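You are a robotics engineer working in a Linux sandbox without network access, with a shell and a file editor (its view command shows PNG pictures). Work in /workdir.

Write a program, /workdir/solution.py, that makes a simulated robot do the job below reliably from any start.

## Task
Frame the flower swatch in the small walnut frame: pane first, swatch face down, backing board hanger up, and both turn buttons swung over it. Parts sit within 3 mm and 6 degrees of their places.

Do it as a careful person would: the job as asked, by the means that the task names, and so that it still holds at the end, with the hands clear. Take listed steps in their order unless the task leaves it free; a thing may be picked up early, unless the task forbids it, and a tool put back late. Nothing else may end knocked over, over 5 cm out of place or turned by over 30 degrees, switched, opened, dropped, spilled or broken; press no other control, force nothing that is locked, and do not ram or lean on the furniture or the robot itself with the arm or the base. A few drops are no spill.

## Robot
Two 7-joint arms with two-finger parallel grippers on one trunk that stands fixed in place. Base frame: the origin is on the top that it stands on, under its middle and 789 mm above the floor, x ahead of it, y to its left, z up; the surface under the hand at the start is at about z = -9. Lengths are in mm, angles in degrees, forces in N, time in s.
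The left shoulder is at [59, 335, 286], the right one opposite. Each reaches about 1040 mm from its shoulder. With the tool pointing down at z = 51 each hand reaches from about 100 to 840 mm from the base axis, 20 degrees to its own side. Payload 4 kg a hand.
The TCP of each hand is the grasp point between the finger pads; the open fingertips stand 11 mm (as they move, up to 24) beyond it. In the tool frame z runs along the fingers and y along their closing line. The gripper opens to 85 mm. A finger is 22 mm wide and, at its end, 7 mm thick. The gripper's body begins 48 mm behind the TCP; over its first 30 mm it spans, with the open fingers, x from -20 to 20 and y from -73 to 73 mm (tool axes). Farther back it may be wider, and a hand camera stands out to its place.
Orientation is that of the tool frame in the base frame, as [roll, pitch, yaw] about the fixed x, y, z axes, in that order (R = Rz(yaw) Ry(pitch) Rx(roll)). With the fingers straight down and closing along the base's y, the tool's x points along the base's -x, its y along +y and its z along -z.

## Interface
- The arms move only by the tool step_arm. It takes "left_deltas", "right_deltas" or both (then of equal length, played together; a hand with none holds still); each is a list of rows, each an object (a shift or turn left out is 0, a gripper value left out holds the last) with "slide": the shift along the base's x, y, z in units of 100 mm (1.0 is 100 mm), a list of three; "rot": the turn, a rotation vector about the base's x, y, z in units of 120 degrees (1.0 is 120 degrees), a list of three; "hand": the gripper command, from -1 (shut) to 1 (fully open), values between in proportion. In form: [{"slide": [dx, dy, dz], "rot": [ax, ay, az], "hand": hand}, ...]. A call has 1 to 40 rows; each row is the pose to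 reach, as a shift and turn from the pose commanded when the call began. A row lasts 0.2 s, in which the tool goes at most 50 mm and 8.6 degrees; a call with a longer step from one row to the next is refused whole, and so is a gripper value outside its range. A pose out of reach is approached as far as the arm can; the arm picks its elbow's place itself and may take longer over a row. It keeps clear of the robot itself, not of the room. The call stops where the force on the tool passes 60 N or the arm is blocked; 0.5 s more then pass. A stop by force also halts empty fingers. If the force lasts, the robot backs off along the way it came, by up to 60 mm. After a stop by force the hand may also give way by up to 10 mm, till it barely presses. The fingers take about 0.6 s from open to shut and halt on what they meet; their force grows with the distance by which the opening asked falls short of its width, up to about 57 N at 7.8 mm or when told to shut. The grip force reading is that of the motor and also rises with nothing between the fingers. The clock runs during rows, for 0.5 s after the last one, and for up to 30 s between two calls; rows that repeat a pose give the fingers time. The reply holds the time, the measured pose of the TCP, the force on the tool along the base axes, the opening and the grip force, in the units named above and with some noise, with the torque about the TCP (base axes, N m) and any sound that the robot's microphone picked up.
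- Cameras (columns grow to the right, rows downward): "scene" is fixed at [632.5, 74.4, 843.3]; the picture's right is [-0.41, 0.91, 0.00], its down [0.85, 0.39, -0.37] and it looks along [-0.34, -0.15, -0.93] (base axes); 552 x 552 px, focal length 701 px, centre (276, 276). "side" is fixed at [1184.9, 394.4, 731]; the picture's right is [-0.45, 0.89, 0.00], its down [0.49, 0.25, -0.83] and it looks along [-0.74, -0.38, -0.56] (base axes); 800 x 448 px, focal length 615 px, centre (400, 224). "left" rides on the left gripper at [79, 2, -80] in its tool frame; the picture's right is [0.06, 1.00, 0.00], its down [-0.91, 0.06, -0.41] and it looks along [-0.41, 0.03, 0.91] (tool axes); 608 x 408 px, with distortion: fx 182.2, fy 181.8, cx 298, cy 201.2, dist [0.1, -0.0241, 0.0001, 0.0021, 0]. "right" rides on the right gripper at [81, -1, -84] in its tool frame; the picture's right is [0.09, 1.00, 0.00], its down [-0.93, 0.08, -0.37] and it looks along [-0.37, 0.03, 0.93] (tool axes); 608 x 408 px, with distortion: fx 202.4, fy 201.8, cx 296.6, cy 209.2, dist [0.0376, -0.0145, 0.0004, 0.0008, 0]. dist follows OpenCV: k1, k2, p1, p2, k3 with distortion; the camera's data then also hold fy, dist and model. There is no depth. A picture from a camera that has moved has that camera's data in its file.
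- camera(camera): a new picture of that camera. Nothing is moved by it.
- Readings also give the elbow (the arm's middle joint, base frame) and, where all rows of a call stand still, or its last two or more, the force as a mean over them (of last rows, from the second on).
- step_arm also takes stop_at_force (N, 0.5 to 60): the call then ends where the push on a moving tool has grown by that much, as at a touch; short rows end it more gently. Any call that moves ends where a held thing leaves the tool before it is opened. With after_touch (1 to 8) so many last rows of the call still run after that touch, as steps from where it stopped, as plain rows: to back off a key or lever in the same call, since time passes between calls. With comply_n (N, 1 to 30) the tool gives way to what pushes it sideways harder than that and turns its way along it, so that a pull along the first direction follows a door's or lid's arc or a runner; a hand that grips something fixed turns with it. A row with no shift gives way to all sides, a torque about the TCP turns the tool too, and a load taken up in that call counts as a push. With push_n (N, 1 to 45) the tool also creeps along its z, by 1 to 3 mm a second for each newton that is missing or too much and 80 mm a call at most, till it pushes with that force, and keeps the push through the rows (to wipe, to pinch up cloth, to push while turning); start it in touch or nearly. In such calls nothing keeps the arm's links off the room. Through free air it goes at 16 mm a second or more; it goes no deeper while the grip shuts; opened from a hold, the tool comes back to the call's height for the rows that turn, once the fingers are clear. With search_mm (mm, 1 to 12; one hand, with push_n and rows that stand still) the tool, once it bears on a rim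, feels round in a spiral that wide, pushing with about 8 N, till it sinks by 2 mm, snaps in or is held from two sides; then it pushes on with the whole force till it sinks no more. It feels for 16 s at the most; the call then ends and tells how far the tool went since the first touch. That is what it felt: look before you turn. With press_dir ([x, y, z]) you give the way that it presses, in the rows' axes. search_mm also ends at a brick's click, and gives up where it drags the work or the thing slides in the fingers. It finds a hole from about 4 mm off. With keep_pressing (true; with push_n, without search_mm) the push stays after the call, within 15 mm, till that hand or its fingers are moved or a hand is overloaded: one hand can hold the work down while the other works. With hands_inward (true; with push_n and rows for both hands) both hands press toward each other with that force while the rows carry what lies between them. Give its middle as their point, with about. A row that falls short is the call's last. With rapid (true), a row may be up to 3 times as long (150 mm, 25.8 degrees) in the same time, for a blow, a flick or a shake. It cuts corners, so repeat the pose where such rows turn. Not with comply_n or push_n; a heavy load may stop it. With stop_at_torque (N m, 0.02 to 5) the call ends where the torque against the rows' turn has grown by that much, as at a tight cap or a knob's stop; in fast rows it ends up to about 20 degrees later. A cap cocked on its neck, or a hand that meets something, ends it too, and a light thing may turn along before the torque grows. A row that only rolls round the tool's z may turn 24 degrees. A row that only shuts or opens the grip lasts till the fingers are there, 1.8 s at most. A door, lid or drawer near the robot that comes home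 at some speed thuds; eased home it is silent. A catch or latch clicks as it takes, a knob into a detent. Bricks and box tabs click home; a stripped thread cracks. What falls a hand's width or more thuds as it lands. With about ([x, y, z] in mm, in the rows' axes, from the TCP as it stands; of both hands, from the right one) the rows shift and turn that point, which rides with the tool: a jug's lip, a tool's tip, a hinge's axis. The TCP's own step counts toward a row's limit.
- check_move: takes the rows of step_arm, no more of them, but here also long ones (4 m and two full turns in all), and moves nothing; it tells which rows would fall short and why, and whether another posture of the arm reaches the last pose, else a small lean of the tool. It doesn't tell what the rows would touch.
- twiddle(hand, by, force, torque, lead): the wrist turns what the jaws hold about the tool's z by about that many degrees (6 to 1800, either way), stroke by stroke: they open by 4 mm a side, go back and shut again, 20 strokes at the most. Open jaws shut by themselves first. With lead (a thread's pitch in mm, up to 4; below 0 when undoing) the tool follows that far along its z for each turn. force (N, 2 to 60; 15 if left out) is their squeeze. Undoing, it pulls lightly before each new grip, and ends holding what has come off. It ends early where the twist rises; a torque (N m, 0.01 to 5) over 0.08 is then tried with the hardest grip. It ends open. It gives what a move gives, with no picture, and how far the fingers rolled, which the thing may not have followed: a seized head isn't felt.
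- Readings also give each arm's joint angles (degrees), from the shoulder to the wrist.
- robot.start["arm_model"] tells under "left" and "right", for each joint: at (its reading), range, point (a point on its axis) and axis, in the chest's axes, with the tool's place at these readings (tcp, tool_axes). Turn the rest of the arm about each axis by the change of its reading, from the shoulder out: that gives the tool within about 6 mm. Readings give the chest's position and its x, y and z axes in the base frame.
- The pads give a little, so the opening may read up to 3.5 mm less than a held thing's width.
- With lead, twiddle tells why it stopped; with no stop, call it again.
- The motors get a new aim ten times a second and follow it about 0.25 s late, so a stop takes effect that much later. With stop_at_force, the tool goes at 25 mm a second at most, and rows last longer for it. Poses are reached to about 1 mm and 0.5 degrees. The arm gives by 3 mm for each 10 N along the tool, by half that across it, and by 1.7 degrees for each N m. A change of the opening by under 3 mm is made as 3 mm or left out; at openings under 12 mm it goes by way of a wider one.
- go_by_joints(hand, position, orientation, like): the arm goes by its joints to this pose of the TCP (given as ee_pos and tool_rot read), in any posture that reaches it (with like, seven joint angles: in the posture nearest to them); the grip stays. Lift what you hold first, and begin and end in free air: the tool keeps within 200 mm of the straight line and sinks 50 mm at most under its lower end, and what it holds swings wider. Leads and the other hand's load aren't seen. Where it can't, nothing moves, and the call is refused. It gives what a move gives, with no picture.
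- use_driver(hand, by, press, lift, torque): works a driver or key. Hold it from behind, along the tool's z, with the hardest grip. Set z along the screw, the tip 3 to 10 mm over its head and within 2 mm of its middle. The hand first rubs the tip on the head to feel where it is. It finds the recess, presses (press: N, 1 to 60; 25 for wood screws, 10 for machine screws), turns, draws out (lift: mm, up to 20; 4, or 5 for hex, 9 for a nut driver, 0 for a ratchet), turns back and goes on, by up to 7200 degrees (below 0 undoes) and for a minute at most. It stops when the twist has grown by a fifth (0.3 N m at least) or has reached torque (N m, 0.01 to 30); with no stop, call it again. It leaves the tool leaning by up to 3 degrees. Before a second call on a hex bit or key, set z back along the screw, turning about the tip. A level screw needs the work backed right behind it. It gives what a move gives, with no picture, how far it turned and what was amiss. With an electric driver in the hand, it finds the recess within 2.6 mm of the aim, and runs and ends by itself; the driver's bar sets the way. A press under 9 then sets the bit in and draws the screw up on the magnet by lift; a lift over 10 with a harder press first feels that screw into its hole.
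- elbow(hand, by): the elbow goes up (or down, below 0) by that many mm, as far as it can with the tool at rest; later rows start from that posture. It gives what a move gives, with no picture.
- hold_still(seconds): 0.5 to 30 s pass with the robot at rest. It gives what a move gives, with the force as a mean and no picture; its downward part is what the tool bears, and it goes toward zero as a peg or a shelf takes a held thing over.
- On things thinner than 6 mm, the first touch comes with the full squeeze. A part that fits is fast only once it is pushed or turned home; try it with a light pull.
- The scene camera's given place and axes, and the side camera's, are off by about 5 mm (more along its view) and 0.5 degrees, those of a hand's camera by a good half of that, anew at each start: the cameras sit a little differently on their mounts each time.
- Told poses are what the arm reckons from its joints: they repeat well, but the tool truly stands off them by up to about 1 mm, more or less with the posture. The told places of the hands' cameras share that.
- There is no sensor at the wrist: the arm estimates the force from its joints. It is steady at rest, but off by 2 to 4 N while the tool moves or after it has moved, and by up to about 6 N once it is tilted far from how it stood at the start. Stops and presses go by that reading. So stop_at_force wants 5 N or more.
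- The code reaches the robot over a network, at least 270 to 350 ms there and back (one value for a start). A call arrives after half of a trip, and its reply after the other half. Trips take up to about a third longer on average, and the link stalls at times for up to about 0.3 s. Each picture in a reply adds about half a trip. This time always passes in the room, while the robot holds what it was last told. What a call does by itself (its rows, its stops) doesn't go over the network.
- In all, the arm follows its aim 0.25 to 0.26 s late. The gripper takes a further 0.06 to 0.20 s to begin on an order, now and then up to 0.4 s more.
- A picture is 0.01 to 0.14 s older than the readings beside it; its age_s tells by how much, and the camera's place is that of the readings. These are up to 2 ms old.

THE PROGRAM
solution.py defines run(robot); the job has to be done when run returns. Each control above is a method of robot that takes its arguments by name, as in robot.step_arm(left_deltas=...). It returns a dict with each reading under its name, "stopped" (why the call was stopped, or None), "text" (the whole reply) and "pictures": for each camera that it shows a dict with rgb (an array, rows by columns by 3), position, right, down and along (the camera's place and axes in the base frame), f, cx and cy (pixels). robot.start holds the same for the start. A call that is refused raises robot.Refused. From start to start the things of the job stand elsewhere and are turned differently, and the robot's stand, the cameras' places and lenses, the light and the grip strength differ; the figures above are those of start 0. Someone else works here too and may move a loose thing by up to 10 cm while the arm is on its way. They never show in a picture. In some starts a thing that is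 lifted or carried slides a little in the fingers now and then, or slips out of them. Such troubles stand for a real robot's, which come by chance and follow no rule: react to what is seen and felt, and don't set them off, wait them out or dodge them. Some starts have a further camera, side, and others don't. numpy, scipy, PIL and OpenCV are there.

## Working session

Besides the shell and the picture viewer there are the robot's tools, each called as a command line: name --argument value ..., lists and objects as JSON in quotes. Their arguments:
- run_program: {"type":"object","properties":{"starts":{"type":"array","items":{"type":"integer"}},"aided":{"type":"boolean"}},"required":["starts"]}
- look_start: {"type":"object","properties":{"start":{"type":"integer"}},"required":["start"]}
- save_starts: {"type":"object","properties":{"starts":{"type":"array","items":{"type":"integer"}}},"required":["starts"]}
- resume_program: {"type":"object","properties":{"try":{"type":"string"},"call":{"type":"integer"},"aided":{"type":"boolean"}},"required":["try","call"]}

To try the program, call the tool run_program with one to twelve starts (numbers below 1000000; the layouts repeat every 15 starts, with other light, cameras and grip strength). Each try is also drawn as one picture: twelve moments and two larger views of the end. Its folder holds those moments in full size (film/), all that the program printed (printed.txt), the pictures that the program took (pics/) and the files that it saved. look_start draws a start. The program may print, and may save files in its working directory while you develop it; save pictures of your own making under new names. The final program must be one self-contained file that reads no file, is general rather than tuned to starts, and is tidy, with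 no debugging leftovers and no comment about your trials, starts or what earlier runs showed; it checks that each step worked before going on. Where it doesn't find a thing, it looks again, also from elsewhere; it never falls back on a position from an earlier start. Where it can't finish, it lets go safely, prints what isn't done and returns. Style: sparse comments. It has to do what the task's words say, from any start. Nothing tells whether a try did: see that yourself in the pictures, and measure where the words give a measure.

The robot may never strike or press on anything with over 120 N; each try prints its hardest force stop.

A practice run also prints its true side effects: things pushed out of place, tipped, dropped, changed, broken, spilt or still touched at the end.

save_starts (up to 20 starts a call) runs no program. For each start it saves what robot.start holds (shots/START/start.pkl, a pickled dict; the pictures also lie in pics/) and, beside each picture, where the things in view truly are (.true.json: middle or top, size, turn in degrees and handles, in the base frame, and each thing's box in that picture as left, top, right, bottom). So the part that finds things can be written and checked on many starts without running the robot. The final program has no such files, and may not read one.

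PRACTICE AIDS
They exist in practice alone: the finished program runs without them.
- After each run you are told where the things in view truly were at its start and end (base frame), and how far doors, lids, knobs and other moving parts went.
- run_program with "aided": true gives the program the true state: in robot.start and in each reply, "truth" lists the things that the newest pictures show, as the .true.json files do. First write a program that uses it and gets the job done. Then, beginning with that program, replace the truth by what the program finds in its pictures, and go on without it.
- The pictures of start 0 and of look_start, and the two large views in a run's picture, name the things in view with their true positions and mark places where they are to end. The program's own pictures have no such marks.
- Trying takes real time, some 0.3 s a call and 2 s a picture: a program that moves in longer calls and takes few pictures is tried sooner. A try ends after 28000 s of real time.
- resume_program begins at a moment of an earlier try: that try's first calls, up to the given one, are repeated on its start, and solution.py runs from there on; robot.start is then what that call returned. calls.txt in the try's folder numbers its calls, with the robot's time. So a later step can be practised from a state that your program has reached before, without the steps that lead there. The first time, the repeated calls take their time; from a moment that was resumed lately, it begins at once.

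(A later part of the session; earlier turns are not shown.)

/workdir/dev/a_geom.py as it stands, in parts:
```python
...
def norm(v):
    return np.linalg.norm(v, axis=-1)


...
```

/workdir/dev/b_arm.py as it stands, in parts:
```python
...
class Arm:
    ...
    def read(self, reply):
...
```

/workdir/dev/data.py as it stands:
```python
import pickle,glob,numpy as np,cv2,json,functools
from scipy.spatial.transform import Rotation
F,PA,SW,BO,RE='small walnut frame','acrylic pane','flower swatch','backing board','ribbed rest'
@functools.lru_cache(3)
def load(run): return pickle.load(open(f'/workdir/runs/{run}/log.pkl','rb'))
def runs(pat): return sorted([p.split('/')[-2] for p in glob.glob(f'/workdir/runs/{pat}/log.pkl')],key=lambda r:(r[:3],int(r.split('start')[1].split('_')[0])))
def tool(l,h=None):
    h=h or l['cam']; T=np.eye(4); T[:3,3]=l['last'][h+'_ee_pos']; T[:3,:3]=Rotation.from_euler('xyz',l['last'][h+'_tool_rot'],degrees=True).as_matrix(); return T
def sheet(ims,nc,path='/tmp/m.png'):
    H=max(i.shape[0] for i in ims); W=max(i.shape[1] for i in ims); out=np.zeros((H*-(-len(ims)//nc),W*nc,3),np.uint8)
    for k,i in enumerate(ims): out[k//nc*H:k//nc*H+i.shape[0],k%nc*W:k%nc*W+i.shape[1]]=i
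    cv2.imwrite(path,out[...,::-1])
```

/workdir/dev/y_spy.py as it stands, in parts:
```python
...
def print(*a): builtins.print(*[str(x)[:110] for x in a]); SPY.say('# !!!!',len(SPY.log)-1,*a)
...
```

```bash
cd /workdir/runs && for d in 027_start144 027_start149; do echo == $d; grep -E '^# .*map_tall' $d/trace.txt; grep -n '~ bottle' $d/trace.txt | head -8;  grep -m2 -B7 '~ bottle' $d/trace.txt | sed -E 's/t [0-9.]+ //' | cut -c1-150; done
```

```text
== 027_start144
# 8 map_tall_things 273
143:      ~ bottle [441.0, -118.0, 82.0] 114.0 0 [-6.0, 169.0]
851:      ~ bottle [367.0, -232.0, 15.0] 134.0 90 [-8.0, 37.0]
   pic 27 left /find:swatch
# 27 find:swatch sup0.96 s1.022 err[-0.3  0.   0.5] yaw0.2 tilt0.7/0
# 27 refresh_rest sup0.88 err[11.7 -0.1  0.6] yaw0.1 tilt0.0/0
    l 28 [433.3, 334.3, 285.5] F [1.7, 1.7, 1.7] o 85.2 0.0 [ 26  11  33 100  -6  71  68]
   check_move r 29 every row is in reach
   approach:swatch r 2 [89.8, -703.1, 285.7] F [-1.2, -0.2, 0.0] o 14.0 0.0 [-86  11   0  99   0  71  61]
   approach:swatch r 26 [330.0, -316.7, 47.0] F [2.4, -2.7, -3.1] o 14.0 0.1 [  9  60   4  90   1  85 -85]
      ~ bottle [441.0, -118.0, 82.0] 114.0 0 [-6.0, 169.0]
--
# !!!! 113 Trying again: neither hand can take the board
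# 113 back_off
   check_move l 9 every row is in reach
   find:frame l 28 [308.8, -216.3, 95.8] F [2.4, -0.5, 2.6] o 85.2 0.1 [ 57  52 -18  68  16  63  50]
      ~ frame [249.0, -220.0, 1.0] 9.0 0 [-6.0, 8.0]
      ~ pane [248.0, -220.0, -1.0] -170.0 0 [-2.0, 0.0]
      ~ swatch [249.0, -219.0, 2.0] 9.0 180 [0.0, 4.0]
      ~ bottle [367.0, -232.0, 15.0] 134.0 90 [-8.0, 37.0]
== 027_start149
# 8 map_tall_things 142
162:      ~ bottle [408.0, -340.0, 81.0] -177.0 1 [-7.0, 168.0]
163:      ~ bottle [408.0, -338.0, 81.0] -177.0 0 [-7.0, 168.0]
166:      ~ bottle [408.0, -339.0, 80.0] -177.0 0 [-7.0, 168.0]
   find:frame r 9 [315.7, -290.4, 67.9] F [1.1, -2.0, -1.6] o 85.0 0.0 [-31  47 -55 120  36  57  72]
   pic 32 right /find:frame
# 32 find:frame sup0.78 s0.926 err[-0.6  0.1 -0.6] yaw-0.1 tilt0.0/0 [1. 1.] [0.0, 0.0]
# 32 find:pane sup0.96 s0.926 err[-0.7  0.2  0.3] yaw-0.1 tilt0.1/0 REL [0.1 0.  0.1] 1.0 0.1
# 32 find:frame sup0.77 s0.927 err[-0.6  0.1 -0.6] yaw-0.1 tilt0.0/0 [1. 1.] [0.0, 0.0]
   check_move r 7 every row is in reach
   find:swatch r 19 [112.0, -482.3, 87.5] F [1.0, -1.2, -0.8] o 85.0 0.0 [-117   33  -52  137   26   43   92]
      ~ bottle [408.0, -340.0, 81.0] -177.0 1 [-7.0, 168.0]
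      ~ bottle [408.0, -338.0, 81.0] -177.0 0 [-7.0, 168.0]
```

```bash
cd /workdir/runs && sed -n 800,851p 027_start144/trace.txt | sed -E 's/t [0-9.]+ //' | cut -c1-170 | uniq | tail -22; grep -n -E '^   [a-z:_]* [lr] [0-9]+ t' 027_start144/trace.txt | awk -F: '$1>380' | sed -E 's/t [0-9.]+ //; s/F \[.*\] o [0-9.]+ [0-9.]+//' | cut -c1-110 | awk '{$1="";print}' | sort | uniq -c | sort -rn | head -30; cd ../dev; cat > t46.py <<'E'
exec(open('lib.py').read())
ims=[]
for r,i in(('027_start144',27),('027_start149',32)):
    L=load(r); l=L[i]; t=L[8]['truth']['glue bottle']; P=l['tall']; d=norm(P[:,:2]-t['centre'][:2]); Q=P[d<60]
    print(r,t['centre'],t['size'],len(Q)); print(sorted(collections.Counter(Q[:,2].astype(int).tolist()).items()))
    ims+=[L[k]['pic']['rgb'] for k in(0,4,i)]
sheet(ims,3)
E
python t46.py
```

```text
   check_move l 20 left hand would fall short: row 9, 10, 11, 12, 13, 14, 15, 16, 17, 18 (row 9: the arm would meet the other arm; short by 96.0 mm and 12.0 degrees; anot
   check_move l 20 left hand would fall short: row 9, 10, 11, 12, 13, 14, 15, 16 (row 9: the arm would meet the other arm; short by 74.0 mm and 3.0 degrees; another postu
   check_move l 20 left hand would fall short: row 9, 10, 11, 12, 13, 14, 15, 16, 17 (row 9: the arm would meet the other arm; short by 65.0 mm and 3.0 degrees; another p
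   check_move l 18 left hand would fall short: row 9, 10, 11, 12, 13, 14 (row 9: the arm would meet the other arm; short by 54.0 mm and 3.0 degrees; another posture of th
   check_move l 20 left hand would fall short: row 9, 10, 11, 12, 13, 14, 15 (row 9: the arm would meet the other arm; short by 54.0 mm and 2.0 degrees; another posture o
   check_move l 20 left hand would fall short: row 9, 10, 11, 12, 13, 14, 15 (row 9: the arm would meet the other arm; short by 45.0 mm and 6.0 degrees; another posture o
   check_move l 18 left hand would fall short: row 9, 10, 11, 12, 13, 14 (row 9: the arm would meet the other arm; short by 68.0 mm and 10.0 degrees; another posture of t
   check_move l 19 left hand would fall short: row 9, 10, 11, 12, 13, 14 (row 9: the arm would meet the other arm; short by 56.0 mm and 8.0 degrees; another posture of th
   check_move l 19 left hand would fall short: row 9, 10, 11, 12, 13, 14, 15 (row 9: the arm would meet the other arm; short by 63.0 mm and 8.0 degrees; another posture o
   check_move l 20 left hand would fall short: row 8, 9, 10, 11, 12, 13, 14, 15, 16, 17, 18, 19, 20 (row 8: the arm would meet the other arm; short by 21.0 mm and 3.0 deg
   check_move l 19 left hand would fall short: row 9, 10, 11, 12, 13, 14, 15, 16, 17, 18 (row 9: the arm would meet the other arm; short by 80.0 mm and 5.0 degrees; anoth
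   check_move r 19 right hand would fall short: row 9, 10, 11, 12, 17, 18, 19 (row 9: joint 3, 7 at its end (1 is at the shoulder); short by 11.0 mm and 3.0 degrees; anot
   check_move l 20 left hand would fall short: row 8, 9, 10, 11, 12, 13, 14, 15, 16, 17, 18 (row 8: the arm would meet the other arm; short by 9.0 mm and 1.0 degrees; ano
   check_move l 27 left hand would fall short: row 9, 10, 11, 12, 13, 14, 15, 16, 17, 18, 19, 20 (row 9: the arm would meet the other arm; short by 110.0 mm and 14.0 degr
# !!!! 113 Trying again: neither hand can take the board
# 113 back_off
   check_move l 9 every row is in reach
   find:frame l 28 [308.8, -216.3, 95.8] F [2.4, -0.5, 2.6] o 85.2 0.1 [ 57  52 -18  68  16  63  50]
      ~ frame [249.0, -220.0, 1.0] 9.0 0 [-6.0, 8.0]
      ~ pane [248.0, -220.0, -1.0] -170.0 0 [-2.0, 0.0]
      ~ swatch [249.0, -219.0, 2.0] 9.0 180 [0.0, 4.0]
      ~ bottle [367.0, -232.0, 15.0] 134.0 90 [-8.0, 37.0]
      1  take:board r 39 [242.6, -655.6, 286.2] [ 83 -12 140 100 8 71 55]
      1  take:board r 39 [242.4, -655.7, 285.9] [ 80 -13 136 100 10 71 53]
      1  take:board r 29 [242.6, -655.3, 285.7] [ 81 -12 137 100 9 71 54]
      1  take:board r 29 [240.9, -655.2, 284.7] [ 78 -13 134 100 10 71 53]
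      1  take:board r 27 [243.2, -654.8, 286.1] [ 90 -11 150 100 6 71 58]
      1  take:board r 27 [243.0, -655.7, 285.7] [ 88 -12 146 100 7 71 56]
      1  take:board r 27 [242.6, -655.6, 285.1] [ 88 -12 147 100 7 71 57]
      1  take:board r 25 [242.7, -655.2, 285.1] [ 90 -11 149 100 6 70 58]
      1  take:board r 25 [242.2, -655.6, 285.5] [ 88 -12 147 100 7 71 57]
      1  take:board r 17 [242.7, -655.5, 286.0] [ 82 -13 138 100 9 71 54]
      1  take:board r 17 [242.4, -655.6, 285.4] [ 87 -12 146 100 7 70 56]
      1  take:board r 17 [242.4, -655.0, 285.6] [ 88 -12 147 100 7 71 57]
      1  take:board r 16 [243.1, -655.1, 285.5] [ 80 -13 136 100 10 71 53]
      1  take:board r 16 [242.4, -655.3, 285.6] [ 81 -13 137 100 9 71 54]
      1  take:board r 14 [242.3, -655.5, 285.9] [ 74 -14 127 100 12 72 50]
      1  take:board r 14 [242.3, -655.4, 285.9] [ 84 -12 141 100 8 71 56]
      1  find:frame l 8 [234.8, -163.6, 95.7] [ 60 43 -17 87 15 53 44]
      1  find:frame l 8 [193.7, -235.3, 95.7] [ 71 49 -10 73 9 59 -47]
      1  find:frame l 8 [193.5, -235.2, 95.5] [ 70 49 -14 73 12 59 -49]
      1  find:frame l 8 [193.5, -235.1, 95.7] [ 71 49 -12 73 10 60 -48]
      1  find:frame l 8 [193.4, -235.2, 96.0] [ 69 49 -14 73 12 60 -50]
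      1  find:frame l 8 [193.2, -235.3, 95.3] [ 71 49 -11 73 10 60 -48]
      1  find:frame l 8 [193.2, -235.1, 95.3] [ 71 49 -11 73 10 60 -48]
      1  find:frame l 8 [193.2, -235.0, 96.0] [ 71 48 -12 73 10 59 -48]
      1  find:frame l 8 [193.1, -235.0, 95.8] [ 75 48 -3 73 3 59 -43]
      1  find:frame l 8 [193.1, -234.9, 95.4] [ 72 48 -9 73 8 59 -46]
      1  find:frame l 8 [193.0, -204.2, 95.7] [ 69 36 -5 104 -8 22 -30]
      1  find:frame l 8 [192.9, -234.8, 95.7] [ 70 49 -13 73 11 60 -49]
      1  find:frame l 8 [192.8, -235.2, 95.5] [ 71 48 -11 73 9 59 -48]
      1  find:frame l 8 [192.6, -235.0, 95.5] [ 75 48 -4 74 4 59 -44]
027_start144 [439.0, -120.0, 82.0] [66.0, 42.0, 175.0] 96
[(50, 1), (60, 16), (70, 14), (80, 3), (90, 9), (100, 5), (110, 4), (120, 11), (130, 8), (140, 12), (150, 3), (160, 4), (170, 6)]
027_start149 [406.0, -299.0, 80.0] [66.0, 42.0, 175.0] 4
[(60, 4)]
```

View /tmp/m.png

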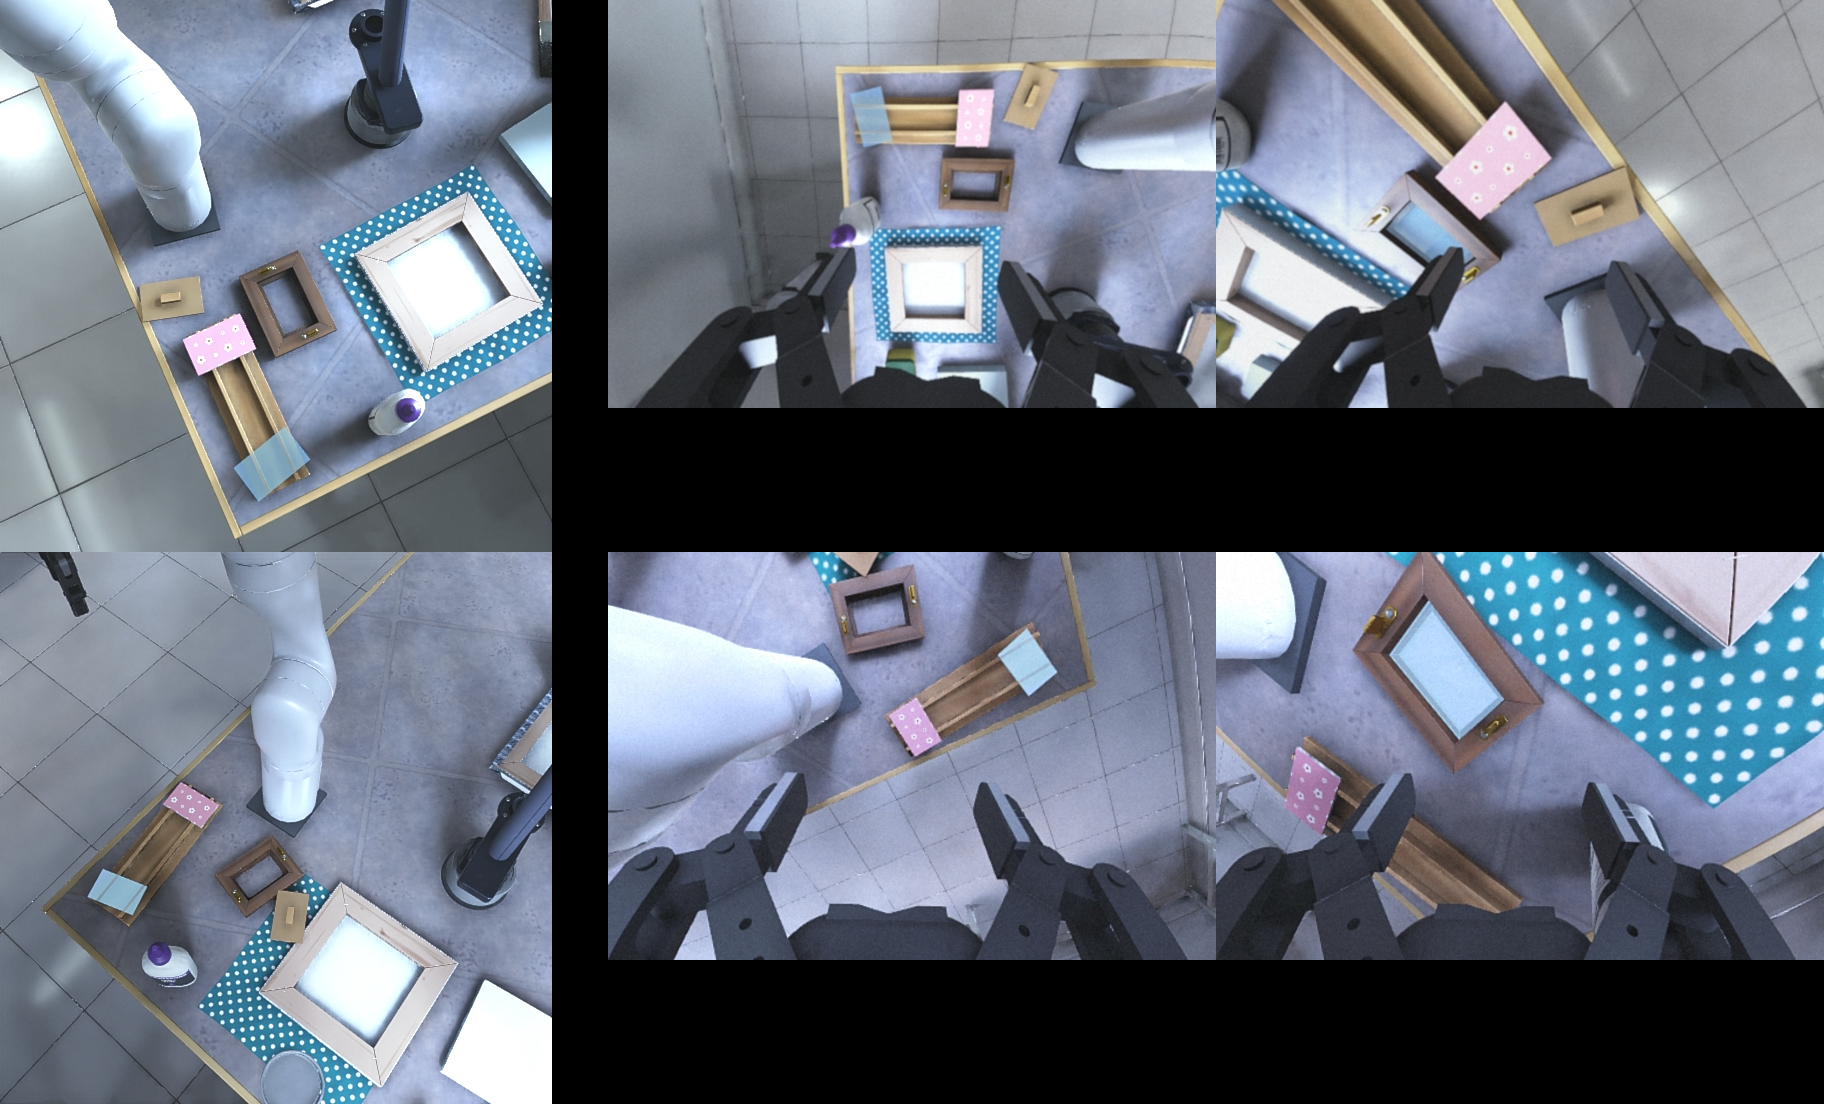

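```bash
cd /workdir/runs && awk '/no longer where/{f=1} f&&/neither hand/{exit} f' 027_start144/trace.txt | sed -E 's/t [0-9.]+ //; s/F \[.*\] o [0-9.]+ [0-9.]+//; s/hand would fall short: row [0-9, ]+//' | cut -c1-200 | grep -v 'meet the other' | head -30; echo; grep -E '^#|~ (frame|swatch)' 027_start143/trace.txt | awk '/INJECT lay/{f=1} f' | grep -v -E 'find:frame|refresh|approach' | cut -c1-110 | head -24; echo; grep -E '^#|~ (pane)' 027_start139/trace.txt | awk '/INJECT drop/{f=1} f' | grep -v -E 'back_off' | cut -c1-110 | head -40
```

```text
# !!!! 43 Trying again: the board is no longer where it was
   back_off l 2 [198.1, -369.1, 51.0]  [ 69  60 -19  60  17  47  10]
   back_off l 6 [198.4, -369.4, 81.0]  [ 69  58 -19  58  16  51  11]
# 43 back_off
   check_move l 8 every row is in reach
   find:frame l 22 [245.5, -162.2, 96.1]  [ 66  42  -5  87   4  52 -37]
   find:frame l 2 [245.5, -162.2, 96.1]  [ 66  42  -5  87   4  52 -37]
   pic 44 left /find:frame
   find:frame l 8 [193.2, -235.1, 96.0]  [ 74  48  -4  74   4  59 -44]
   pic 45 left /find:frame
# 45 find:frame sup0.79 s1.015 err[-0.1 -0.3 -0.1] yaw0.5 tilt0.0/0 [1. 1.] [0.0, 0.0]
   find:board l 28 [433.2, 334.0, 285.3]  [-3 11 -2 99  0 71 60]
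   check_move r 9 every row is in reach
   find:board r 27 [282.1, -387.5, 58.5]  [ 38  59  79 129 -49  67 -67]
   pic 46 right /find:board
   find:board r 8 [229.9, -317.3, 77.6]  [ 55  55  86 139 -47  68 -73]
   pic 47 right /find:board
   check_move r 7 every row is in reach
   find:board r 18 [234.5, -309.7, 154.6]  [ 61  25  75 132 -20  63 -22]
   pic 48 right /find:board
   find:board r 9 [167.5, -366.1, 177.7]  [ 76  10  98 139  -2  61 -26]
   pic 49 right /find:board
# 49 find:board sup0.96 s1.014 err[ 0.2 -0.6  1.7] yaw-0.4 tilt1.5/0
   take:board r 17 [242.5, -655.4, 285.7]  [ 79 -13 134 100  10  71  53]
   check_move l 19 left (row 9: the arm would meet the robot's body; short by 71.0 mm and 9.0 degrees; another posture of the arm reaches the last pose)
   check_move l 17 left (row 9: joinat its end (1 is at the shoulder); short by 28.0 mm and 1.0 degrees; another posture of the arm reaches the last pose)

# INJECT lay_in 0.48
# !!!! 27 Trying again: dropped lay_in
# 27 back_off
# 33 find:swatch sup0.96 s0.976 err[-1.1  0.8 -1. ] yaw0.2 tilt2.8/3
      ~ swatch [430.0, 5.0, 14.0] 165.0 1 [12.0, 16.0]
      ~ frame [365.0, 23.0, 6.0] 35.0 0 [-1.0, 13.0]
      ~ swatch [431.0, 12.0, 30.0] 166.0 38 [13.0, 48.0]
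# 34 pinched:swatch 2.8 [ 1.2 -1.8 -7.5]
# 34 scoop_up:swatch 44 -1 7.3 0.0 0 left
      ~ swatch [457.0, -65.0, 44.0] 123.0 89 [16.0, 71.0]
# INJECT slide 10
      ~ swatch [455.0, -67.0, 43.0] 122.0 84 [17.0, 69.0]
      ~ swatch [457.0, -66.0, 43.0] 122.0 90 [17.0, 69.0]
# 34 regrip
# 34 pinched:swatch 2.8 [  1.7  -0.9 -13.5]
      ~ swatch [364.0, 25.0, 52.0] 56.0 90 [25.0, 78.0]
# 35 frame_in sup0.84 err[-0.3 -0.5 -0.9] yaw0.4 tilt0.0/0
      ~ swatch [365.0, 23.0, 44.0] 56.0 90 [17.0, 70.0]
      ~ swatch [365.0, 21.0, 31.0] 55.0 90 [5.0, 58.0]
      ~ frame [366.0, 22.0, 6.0] 35.0 0 [-1.0, 13.0]
      ~ swatch [357.0, 33.0, 29.0] 35.0 59 [5.0, 54.0]
      ~ swatch [360.0, 29.0, 29.0] 36.0 62 [5.0, 53.0]
      ~ swatch [362.0, 27.0, 21.0] 35.0 30 [5.0, 38.0]
      ~ swatch [364.0, 24.0, 11.0] 34.0 8 [5.0, 16.0]

# INJECT drop_in:pane 0.93
# !!!! 27 Trying again: dropped drop_in:pane
# 29 find:frame sup0.72 s0.926 err[ 0.3 -0.3 -0.5] yaw-0.2 tilt0.0/0 [-0. 80.] [0.0, 0.0]
# 33 find:pane sup0.82 s0.930 err[-0.9 -0.6 -0.9] yaw0.2 tilt23.7/23
# 34 approach:frame right
      ~ pane [284.0, -211.0, 18.0] -168.0 9 [11.0, 26.0]
      ~ pane [283.0, -211.0, 23.0] -168.0 2 [21.0, 25.0]
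# !!!! 34 Trying again: the fingers were stopped on the way down
      ~ pane [284.0, -216.0, 23.0] -168.0 1 [21.0, 24.0]
      ~ pane [285.0, -216.0, 12.0] -169.0 22 [-3.0, 28.0]
# 36 find:frame sup0.76 s0.927 err[-0.2  0.1 -1.3] yaw0.1 tilt0.0/0 [ 0. 62.] [0.0, 0.5]
# 38 find:pane sup0.97 s0.928 err[ 0.3 -0.8  0.3] yaw0.6 tilt21.6/22
# 39 approach:frame left
      ~ pane [283.0, -217.0, 20.0] -168.0 5 [15.0, 25.0]
      ~ pane [283.0, -217.0, 23.0] -169.0 1 [21.0, 24.0]
# !!!! 39 Trying again: the fingers were stopped on the way down
      ~ pane [281.0, -219.0, 23.0] -170.0 0 [22.0, 24.0]
      ~ pane [282.0, -218.0, 12.0] -171.0 21 [-3.0, 27.0]
# 41 find:frame sup0.84 s0.927 err[ 0.1 -0.7 -0.1] yaw0.5 tilt0.0/0 [-0. 22.] [0.0, 0.0]
# 43 find:pane sup0.97 s0.933 err[ 0.1 -0.9 -0.5] yaw0.6 tilt20.9/21
# 44 approach:frame left
      ~ pane [281.0, -219.0, 12.0] -170.0 20 [-3.0, 27.0]
      ~ pane [281.0, -221.0, 13.0] -169.0 19 [-3.0, 30.0]
# !!!! 44 Trying again: the fingers were stopped on the way down
      ~ pane [280.0, -220.0, 11.0] -169.0 19 [-3.0, 26.0]
# 46 find:frame sup0.82 s0.926 err[ 0.6 -0.5  0.3] yaw-0.1 tilt0.0/0 [-1. 20.] [0.0, 5.2]
# 48 find:pane sup0.98 s0.930 err[-0.3  0.2  0.1] yaw-0.2 tilt20.0/20
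# 49 approach:frame right
      ~ pane [280.0, -220.0, 12.0] -169.0 18 [-3.0, 28.0]
# !!!! 49 Trying again: the fingers were stopped on the way down
      ~ pane [280.0, -220.0, 11.0] -169.0 19 [-3.0, 26.0]
      ~ pane [280.0, -220.0, 11.0] -169.0 20 [-3.0, 25.0]
# 51 find:frame sup0.74 s0.927 err[ 0.7  0.3 -1.4] yaw-0.2 tilt0.0/0 [-1. 31.] [0.0, 15.0]
# 53 find:pane sup0.93 s0.933 err[-1.1 -1.1 -0.5] yaw0.4 tilt19.4/20
# 54 approach:frame right
      ~ pane [280.0, -220.0, 13.0] -168.0 19 [-3.0, 29.0]
# !!!! 54 Trying again: the fingers were stopped on the way down
      ~ pane [278.0, -221.0, 11.0] -169.0 17 [-3.0, 26.0]
      ~ pane [278.0, -221.0, 11.0] -169.0 19 [-3.0, 24.0]
# 56 find:frame sup0.75 s0.927 err[-0.2 -0.3 -1. ] yaw-0.2 tilt0.0/0 [-1. 29.] [0.0, 18.6]
```

```bash
cd /workdir/dev && ls && cat mk.sh && wc -l [a-h]_*.py && cat a_geom.py b_arm.py
```

```text
a_geom.py
b_arm.py
base0.py
c_vision.py
cm.py
d_bench.py
data.py
e_job.py
ed.py
final_v1.py
lib.py
mk.sh
mont.py
q.py
res.py
sm.sh
strip.py
t30.py
t31.py
t32.py
t33.py
t40.py
t41.py
t42.py
t43.py
t44.py
t45.py
t46.py
util.py
x_bot.py
x_e1.py
x_job.py
x_mech.py
y_spy.py
z_board.py
z_drop.py
z_floor.py
z_probe.py
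cd /workdir/dev; cat [a-h]_*.py "$@" > ../solution.py; python -m pyflakes ../solution.py 2>/dev/null | head; python -c "import ast;ast.parse(open('/workdir/solution.py').read())"; wc -l ../solution.py
  103 a_geom.py
  156 b_arm.py
  405 c_vision.py
  261 d_bench.py
  614 e_job.py
 1539 total
"""Frames the flower swatch: pane, swatch face down, backing board, then both turn buttons."""
import collections
import contextlib
import itertools
import re

import cv2
import numpy as np
from scipy import ndimage
from scipy.spatial import ConvexHull, cKDTree
from scipy.spatial.transform import Rotation

X, Y, Z = np.eye(3)


# ---------------------------------------------------------------- geometry

def norm(v):
    return np.linalg.norm(v, axis=-1)


def unit(v):
    return v / np.maximum(norm(v), 1e-9)[..., None]


def wrap(angle, period=360):
    return (angle + period / 2) % period - period / 2


def bearing(v):
    return np.degrees(np.arctan2(v[1], v[0]))


def angle_between(a, b):
    return np.degrees(np.arccos(np.clip(unit(a) @ unit(b), -1, 1)))


def shift(v):
    T = np.eye(4)
    T[:3, 3] = v
    return T


def turn(v):
    T = np.eye(4)
    T[:3, :3] = cv2.Rodrigues(np.radians(np.asarray(v, float)))[0]
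    return T


def turn_about(point, v):
    return shift(point) @ turn(v) @ shift(-np.asarray(point))


def rotvec(R):
    return Rotation.from_matrix(R[:3, :3]).as_rotvec(degrees=True)


def inv(T):
    return np.linalg.inv(T)


def pos(T):
    return T[:3, 3]


def apply(T, points):
    return np.asarray(points, float) @ T[:3, :3].T + T[:3, 3]


def flat_pose(centre, yaw):
    return shift(centre) @ turn(Z * yaw)


def yaw_of(T):
    return bearing(T[:3, 0])


def tilt_of(T):
    return angle_between(T[:3, 2], Z)


def gap(a, b):
    """Distance and angle between two poses."""
    return norm(pos(a) - pos(b)), norm(rotvec(a[:3, :3] @ b[:3, :3].T))


def close(a, b, distance, angle):
    return norm(pos(a) - pos(b)) < distance and gap(a, b)[1] < angle


DOWN = turn(X * 180)
HALF_TURN = turn(Z * 180)


def tool_pose(point, heading, swing=(0, 0, 0)):
    """A tool that points down with its camera toward heading, then swung aside."""
    return shift(point) @ turn(swing) @ turn(Z * heading) @ DOWN


def split_pose(T):
    swing = unit(np.cross(-Z, T[:3, 2])) * angle_between(-Z, T[:3, 2])
    return pos(T), yaw_of(turn(-swing) @ T), swing



# ---------------------------------------------------------------- arms

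FULL_OPENING = 85
EYE = np.array([80, 0, -82])
UPPER_ARM, FOREARM, WRIST = 420, 314, 309
# Balls (x, y, z, radius) in the tool frame that cover the hand, its camera and the wrist.
HAND_BALLS = np.array([
    [0, 30, -10, 26], [0, -30, -10, 26], [0, 40, -62, 36], [0, -40, -62, 36], [0, 0, -110, 48],
    [80, 0, -92, 34], [-55, 0, -118, 32], [0, 0, -170, 48], [55, 0, -170, 42], [0, 0, -240, 48],
    [0, 0, -WRIST, 58]])


class Trouble(Exception):
    """A step did not go as planned."""


class NoWay(Trouble):
    """Neither arm can do a step as things lie."""


def tip_reach(opening):
    """How far the fingertips stand beyond the TCP."""
    return 10.5 + (np.sqrt(57.15 ** 2 - (opening / 2 - 5) ** 2) - 43.1) * 0.942


def eased(count):
    steps = np.minimum(np.minimum(np.arange(1, count + 3), np.arange(count + 2, 0, -1)), 3)
    return np.cumsum(steps) / steps.sum()


class Arm:
    def __init__(self, robot, name):
        self.robot, self.name = robot, name
        self.outward = 1 if name == "left" else -1
        self.shoulder = np.add(robot.start["arm_model"][name]["point"][1], robot.start["chest position"])
        self.read(robot.start)
        self.aim = self.pose

    def read(self, reply):
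        def get(key):
            return reply[f"{self.name}_{key}"]

        self.pose = shift(get("ee_pos"))
        self.pose[:3, :3] = Rotation.from_euler("xyz", get("tool_rot"), degrees=True).as_matrix()
        self.opening, self.squeeze = get("opening"), get("grasp_force")
        self.force, self.joints = np.array(get("force")), get("joint angles")

    def wrist(self, T):
        return apply(T, -Z * WRIST) - self.shoulder

    def strain(self, T):
        """How awkward a tool pose is with the elbow up: 0 is easy, over 50 is hopeless."""
        wrist = self.wrist(T)
        span = norm(wrist)
        if not 246 < span < 728:
            return 100
        dip = np.arccos((FOREARM ** 2 + span ** 2 - UPPER_ARM ** 2) / (2 * FOREARM * span))
        forearm = apply(turn(unit(np.cross(Z, wrist)) * np.degrees(dip)), wrist)
        bend = angle_between(forearm, T[:3, 2])
        roll = angle_between(np.cross(T[:3, 2], forearm), T[:3, 1])
        excess = [(300 - span) / 25, (span - 670) / 25, (20 - bend) / 12, (bend - 95) / 10,
                  (roll - 115) / 25, (150 - norm(wrist[:2])) / 30, -wrist[0] / 50]
        return np.sum(np.maximum(excess, 0) ** 2)

    def line(self, a, b, step=35, step_turn=7.5):
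        """Poses from a to b. Long ways curve round the shoulder; the roll keeps the last joint off its end."""
        (p, heading, swing), (q, last_heading, last_swing) = split_pose(a), split_pose(b)
        start, end = bearing(self.wrist(a)), bearing(self.wrist(b))
        wound = -self.outward * self.joints[6] if gap(a, self.aim)[1] < 1 else 0
        roll = wrap(last_heading - end) + end - wrap(heading - start - wound) - start - wound
        if gap(a, b)[1] < 15:
            roll = wrap(roll)
        out, back = (complex(*(point - self.shoulder)[:2]) for point in (p, q))
        sweep = np.log(back / out)
        far = abs(back - out) > 80

        def point(t):
            around = out * np.exp(sweep * t) - out - (back - out) * t
            return p + (q - p) * t + far * np.array([around.real, around.imag, 0])

        length = np.hypot(abs(sweep) * max(abs(out), abs(back)), (q - p)[2]) if far else norm(q - p)
        count = max(length / step, (abs(roll) + norm(last_swing - swing)) / step_turn)
        return [tool_pose(point(t), heading + roll * t, swing + (last_swing - swing) * t)
                for t in (eased(int(np.ceil(count))) if count > 0.5 else [1])]

    def rows(self, poses, openings=None):
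        rows, before = [], np.zeros(3)
        for k, T in enumerate(poses):
            v = rotvec(T[:3, :3] @ self.aim[:3, :3].T)
            before = min(v, v - unit(v) * 360, key=lambda w: norm(w - before))
            rows.append({"slide": ((pos(T) - pos(self.aim)) / 100).tolist(), "rot": (before / 120).tolist()})
            if openings:
                rows[-1]["hand"] = float(np.clip(2 * openings[k] / FULL_OPENING - 1, -1, 1))
        return {f"{self.name}_deltas": rows}

    def reach(self, poses):
        """How many of the poses the arm can play before one falls short."""
        try:
            text = self.robot.check_move(**self.rows(poses))["text"]
        except self.robot.Refused:
            return 0
        if "every row is in reach" in text:
            return len(poses)
        first = re.search(r"row (\d+)", text)
        return int(first[1]) - 1 if first else 0

    def send(self, poses, openings=None, **options):
        try:
            reply = self.robot.step_arm(**self.rows(poses, openings), **options)
        except self.robot.Refused as refusal:
            raise Trouble(f"a move was refused: {refusal}") from None
        self.read(reply)
        self.aim = poses[-1]
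        if reply["stopped"] or "out of reach" in reply["text"]:
            self.aim = self.pose
            return reply["stopped"] or "a pose was out of reach"
        return None

    def follow(self, poses, openings=None, free=True):
        """Plays the poses. In free air the readings also correct the reckoned aim."""
        poses, openings = poses + poses[-1:], openings and openings + openings[-1:]
        for k in range(0, len(poses), 40):
            stop = self.send(poses[k:k + 40], openings and openings[k:k + 40])
            if stop:
                raise Trouble(stop)
        if free:
            off, twist = gap(self.pose, self.aim)
            share = 1 if off > 1.2 or twist > 0.7 else 0.3
            twist = rotvec(self.pose[:3, :3] @ self.aim[:3, :3].T)
            self.aim = (shift((pos(self.pose) - pos(self.aim)) * share)
                        @ turn_about(pos(self.aim), twist * share) @ self.aim)

    def move(self, T, step=35, free=True):
        self.follow(self.line(self.aim, T, step), free=free)

    def settle(self, T, within=0.35):
        """Moves till the readings agree with T."""
        for _ in range(5):
            self.move(T @ inv(self.pose) @ self.aim, 8, free=False)
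            off, twist = gap(self.pose, T)
            if off < within and twist < 0.5:
                break

    def grip(self, *openings):
        self.follow([self.aim] * len(openings), list(openings), free=False)

    def touch(self, T, force=6):
        """Creeps toward T and tells whether the tool met something on the way."""
        start, way = self.aim, pos(T) - pos(self.aim)
        count = int(np.clip(norm(way) / 1.5, 1, 40))
        stop = self.send([shift(way * (k + 1) / count) @ start for k in range(count)], stop_at_force=force)
        if stop:
            self.aim = shift(unit(way) * ((pos(self.pose) - pos(start)) @ unit(way))) @ start
        return bool(stop)
```

```bash
cd /workdir/dev && cat d_bench.py
```

```text
# ---------------------------------------------------------------- moving about and finding things

PARTS = ("pane", "swatch", "board")
# Height of each part's underside over the frame's rim once it is seated.
SEAT = {"pane": -9.3, "swatch": -7.3, "board": -4.6}


class HandCamera:
    def __init__(self, arm):
        self.arm, self.mounts = arm, []
        self.calibrate(arm.robot.start["pictures"][arm.name])

    def calibrate(self, picture):
        if self.arm.opening > FULL_OPENING - 1.5:
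            mount, support = mount_error(View(picture), self.arm.pose, FULL_OPENING)
            if support > 0.75:
                self.mounts.append(mount)

    def shot(self):
        picture = self.arm.robot.camera(camera=self.arm.name)["pictures"][self.arm.name]
        self.calibrate(picture)
        return picture, self.arm.pose, self.arm.opening

    def view(self, shot=None):
        picture, tool, opening = shot or self.shot()
        view = View(picture, hand_boxes(tool, opening))
        view.pose = tool @ np.mean(self.mounts or [np.eye(4)], 0) @ inv(tool) @ view.pose
        return view


class Bench:
    """Both arms, the cameras, and what is known of the things on the table."""

    def __init__(self, robot):
        self.robot = robot
        self.arms = [Arm(robot, "left"), Arm(robot, "right")]
        self.cameras = {arm: HandCamera(arm) for arm in self.arms}
        self.feet = [arm.shoulder[:2] for arm in self.arms] + [np.zeros(2)]
        self.parked = set()
        self.berths = {arm: [tool_pose(arm.shoulder + apply(turn(Z * angle * arm.outward), X * 370),
                                       (angle - 60) * arm.outward) for angle in (0, 20, 40, 60, 85)] for arm in self.arms}
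        eye, along = (np.array(robot.start["pictures"]["scene"][key]) for key in ("position", "along"))
        self.middle = eye - along * eye[2] / along[2]
        self.load = np.zeros((0, 3))
        self.tall = np.zeros((0, 3))
        self.table, self.scale, self.measures = 0.0, 1.0, []
        self.known, self.buttons = {}, [0, 0]
        self.setbacks, self.dice = [], np.random.default_rng(0)
        self.scene = self.pair = self.focus = None
        self.choice = self.arms[0], self.arms[0].pose

    def crowding(self, poses):
        """How far the hand would come into the margin round tall things."""
        offsets = np.array([apply(T, HAND_BALLS[:, :3]) for T in poses])[:, :, None] - self.tall
        offsets[..., 2] = np.maximum(offsets[..., 2] - 10, 0)
        return np.max(HAND_BALLS[:, 3:] + 20 - norm(offsets), initial=0)

    def route(self, arm, a, b, step=35, heights=(35, 80, 130, 210)):
        """A way from a to b that keeps the fingers and their load over the things between."""
        lowest = np.vstack([self.load, patch((22, 70), 20, (2, 2))])
        direct = [a] + arm.line(a, b, step)
        paths = [[shift(Z * max(0, self.table + height - apply(T, lowest)[:, 2].min())) @ T for T in direct]
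                 for height in heights]
        path = paths[np.argmin([self.crowding(path) + height / 20 for path, height in zip(paths, heights)])]
        return arm.line(a, path[0], step) + path[1:] + arm.line(path[-1], b, step)

    def go(self, arm, T, **how):
        self.parked.discard(arm)
        arm.follow(self.route(arm, arm.aim, T, **how))

    def park(self, arm, wide=False):
        """Takes an arm just out of the other's way, or wide, out of the fixed cameras' sight of the work."""
        berths = self.berths[arm]
        edge = max((pos(thing.pose)[1] * arm.outward for thing in self.known.values()),
                   default=self.middle[1] * arm.outward + 100)
        k = sum(pos(T)[1] * arm.outward < edge + (330 if wide else 240) for T in berths[:-1])
        if (wide or arm not in self.parked) and gap(arm.aim, berths[k])[0] > 20:
            try:
                self.go(arm, berths[k], step=45)
            except Trouble:
                del berths[max(k, 1):]
                raise
        self.parked.add(arm)

    def reach(self, arm, poses):
        """How many of the poses the arm can go to in turn."""
        legs = [self.route(arm, a, b) for a, b in zip([arm.aim] + poses, poses)]
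        stride = max(4, sum(map(len, legs)) // (40 - len(legs)) + 1)
        legs = [leg[::-stride][::-1] for leg in legs]
        return np.searchsorted(np.cumsum([len(leg) for leg in legs]), arm.reach(sum(legs, [])), "right")

    def choose(self, options, purpose):
        """Takes options of (cost, tool poses, plan); gives an arm and a good plan that it can reach.

        Choices like those that led to setbacks are avoided.
        """
        ranked = []
        for arm, (cost, poses, plan) in itertools.product(self.arms, options):
            strain = max(arm.strain(T) for T in poses)
            if strain < 50:
                turning = sum(gap(a, b)[1] for a, b in zip([arm.aim] + poses, poses))
                cost += strain + self.crowding(poses) / 2 + turning / 200 + (arm in self.parked)
                cost += self.dice.random() * min(len(self.setbacks), 3)
                cost += sum(0.5 + 4 * close(poses[0], T, 40, 30) for other, T in self.setbacks if other is arm)
                ranked.append((cost, len(ranked), arm, poses, plan))
        dead_ends = {arm: [] for arm in self.arms}
        for _, _, arm, poses, plan in sorted(ranked):
            if len(dead_ends[arm]) > 25 or any(np.allclose(poses[:len(end)], end) for end in dead_ends[arm]):
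                continue
            self.park(self.arms[arm is self.arms[0]])
            count = self.reach(arm, poses)
            if count == len(poses):
                self.choice = arm, poses[0]
                return arm, plan
            dead_ends[arm].append(poses[:count + 1])
        raise NoWay(f"neither hand can {purpose}")

    def pictures(self, options):
        """Views from each pose of the best option of (cost, tool poses)."""
        arm, poses = self.choose([(cost, poses, poses) for cost, poses in options], "get a view")
        shots = []
        for T in poses:
            self.go(arm, T)
            if arm.opening < FULL_OPENING - 3:
                arm.grip(FULL_OPENING)
            shots.append(self.cameras[arm].shot())
        return [self.cameras[arm].view(shot) for shot in shots]

    def look_at(self, pose, slants=(0, 20)):
        """Takes a close pair of views, diagonal to the thing's edges."""
        swings = [(slant / 13, side * slant) for slant in slants for side in SIDES[:4 if slant else 1]]
        self.pair = self.pictures([
            (cost + (distance - 170) / 20,
             [tool_pose(pos(pose), yaw_of(pose) + heading, swing) @ shift([distance / 4 - 80, y, 82 - distance])
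              for y in (-45, 45)])
            for heading in (45, 135, 225, 315) for cost, swing in swings for distance in (170, 260)])
        self.focus = pos(pose)

    def sweep(self, centre, count, across=90):
        """Views from a zigzag high over centre, best in the direction across."""
        above = [*centre[:2], self.table + 290]
        return self.pictures([
            (2 - stride / 18 + abs(wrap(turned, 180)) / 10,
             [tool_pose(above, across + turned) @ shift([stride * (k - (count - 1) / 2) - 90, 25 * (-1) ** k, 0])
              @ turn(Y * 12) for k in range(count)])
            for turned in range(0, 360, 20) for stride in (36, 24)])

    def map_tall_things(self):
        places = np.array([pos(thing.pose) for thing in self.known.values()])
        axes = np.linalg.svd((places - places.mean(0)) * [1, 1, 0])[2]
        centre = ((places @ axes.T).max(0) + (places @ axes.T).min(0)) @ axes / 2
        self.tall = tall_points(self.sweep(centre, 8, bearing(axes[0]) + 90), self.table)

    def solids(self, names):
        return [b for name in names if name in self.known for b in boxes_of(SHAPES[name], *self.known[name][:2])]

    def headroom(self, points, but):
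        """How far each point can sink before it meets the table or a known thing."""
        room, solids = points[:, 2] - self.table, self.solids(set(self.known) - {but})
        solids += [box(button_pose(self.known["frame"].pose, self.scale, end, angle), *BUTTON * self.scale)
                   for end, angle in enumerate(self.buttons)]
        for to_box, low, high in solids:
            local = apply(to_box, points)
            over = np.all((local[:, :2] > low[:2] - 1.5) & (local[:, :2] < high[:2] + 1.5), 1)
            room = np.where(over, np.minimum(room, local[:, 2] - high[2]), room)
        return room

    def seat(self, name):
        return self.known["frame"].pose @ shift(Z * SEAT[name] * self.scale)

    def over_pocket(self, pose):
        return "frame" in self.known and norm((pos(pose) - pos(self.known["frame"].pose))[:2]) < 4

    def pocket_fits(self, name, views):
        """Fits of a part that is seated in the frame, or has one side on the rim."""
        starts = [self.seat(name)]
        for out, length in zip(SIDES, [*SHEET, *SHEET]):
            slope = np.cross(out, Z) * np.degrees(-SEAT[name] / length)
            starts.append(starts[0] @ shift(out * 4) @ turn_about(-out * length * self.scale / 2, slope))
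        return [fit(SHAPES[name], start, self.scale, views, [2.5, 2.5, 0.8, 1.5, 1.5, 2, 0], self.solids(["frame"]))
                for start in starts]

    def candidates(self, name, views, centre, radius, fits=(), blockers=None):
        """Pairs of (score, fit) for a thing near centre, best first."""
        sized = self.measures and name != "rest"
        stereo, loose = len(views) > 1, name in PARTS
        if blockers is None:
            blockers = self.solids(set(["board"] if loose else PARTS) - {name})
        tilt = loose * (10 if stereo else 3)
        spread = [4, 4, stereo * (name != "rest") * 8, tilt, tilt, 4, 0.5 if sized else 4]
        scales = [self.scale] if sized else [0.93, 0.99, 1.05]
        starts = spot(name, views[0], np.array([*centre[:2], self.table + (10 if loose else 15)]), radius, scales)
        fits = list(fits) + [fit(SHAPES[name], pose, scale, views, spread, blockers) for pose, scale in starts]
        scores = [rating(name, found, views, blockers, stereo and self.over_pocket(found.pose)) for found in fits]
        return sorted(zip(scores, fits), key=lambda pair: -pair[0])

    def overviews(self):
        """Views of the table, each with the middle of what it shows, from ever more places."""
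        for arm in self.arms:
            self.park(arm, wide=True)
        self.scene = View(self.robot.camera(camera="scene")["pictures"]["scene"])
        yield self.scene, self.middle
        if "side" in self.robot.start["pictures"]:
            yield View(self.robot.camera(camera="side")["pictures"]["side"]), self.middle
        for centre in (self.middle, self.middle - Y * 220, self.middle + Y * 220):
            yield self.sweep(centre, 1)[0], centre

    def survey(self, names):
        """Notes roughly where the named things are."""
        for view, middle in self.overviews():
            for name in names:
                self.known.pop(name, None)
                for score, found in self.candidates(name, [view], middle, 480)[:1]:
                    if score > 0.3:
                        self.known[name] = found
            if self.known:
                return
        raise Trouble("none of the things is in sight")

    def guesses(self, name):
        if name in self.known:
            yield self.known[name].pose
        for view, middle in self.overviews():
            yield from (found.pose for score, found in self.candidates(name, [view], middle, 480)[:2] if score > 0.15)

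    def in_focus(self, pose):
        return self.pair is not None and norm(pos(pose) - self.focus) < 40

    def note_frame(self, found):
        """The frame's size and height do not change, so all looks at it count toward them."""
        self.measures.append((found.scale, pos(found.pose)[2]))
        self.scale, rim = np.median(self.measures, 0)
        self.table = rim - FRAME_HEIGHT * self.scale
        found = fit(SHAPES["frame"], shift(Z * (rim - pos(found.pose)[2])) @ found.pose, self.scale, self.pair,
                    [0.7, 0.7, 0, 0, 0, 0.5, 0], self.solids(PARTS))
        self.known["frame"] = found
        self.buttons = [button_angle(found.pose, self.scale, end, self.pair) for end in (0, 1)]

    def find(self, name):
        """Measures a thing from close by, searching for it if it is not where it was."""
        for pose in self.guesses(name):
            for _ in range(2):
                if not self.in_focus(pose):
                    self.look_at(pose)
                framed = name in PARTS and self.in_focus(self.known["frame"].pose)
                fits = self.pocket_fits(name, self.pair) if framed else []
                ranked = self.candidates(name, self.pair, pos(pose), 130, fits)
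                if not ranked:
                    break
                score, found = ranked[0][0], turned_like(ranked[0][1], pose)
                as_expected = close(found.pose, pose, 15, 12)
                if score < (0.25 if not as_expected else 0.17 if name == "pane" else 0.08):
                    break
                self.known[name], pose = found, found.pose
                if self.in_focus(pose):
                    if name == "frame":
                        self.note_frame(found)
                    return pose
        raise Trouble(f"the {name} was not found")
```

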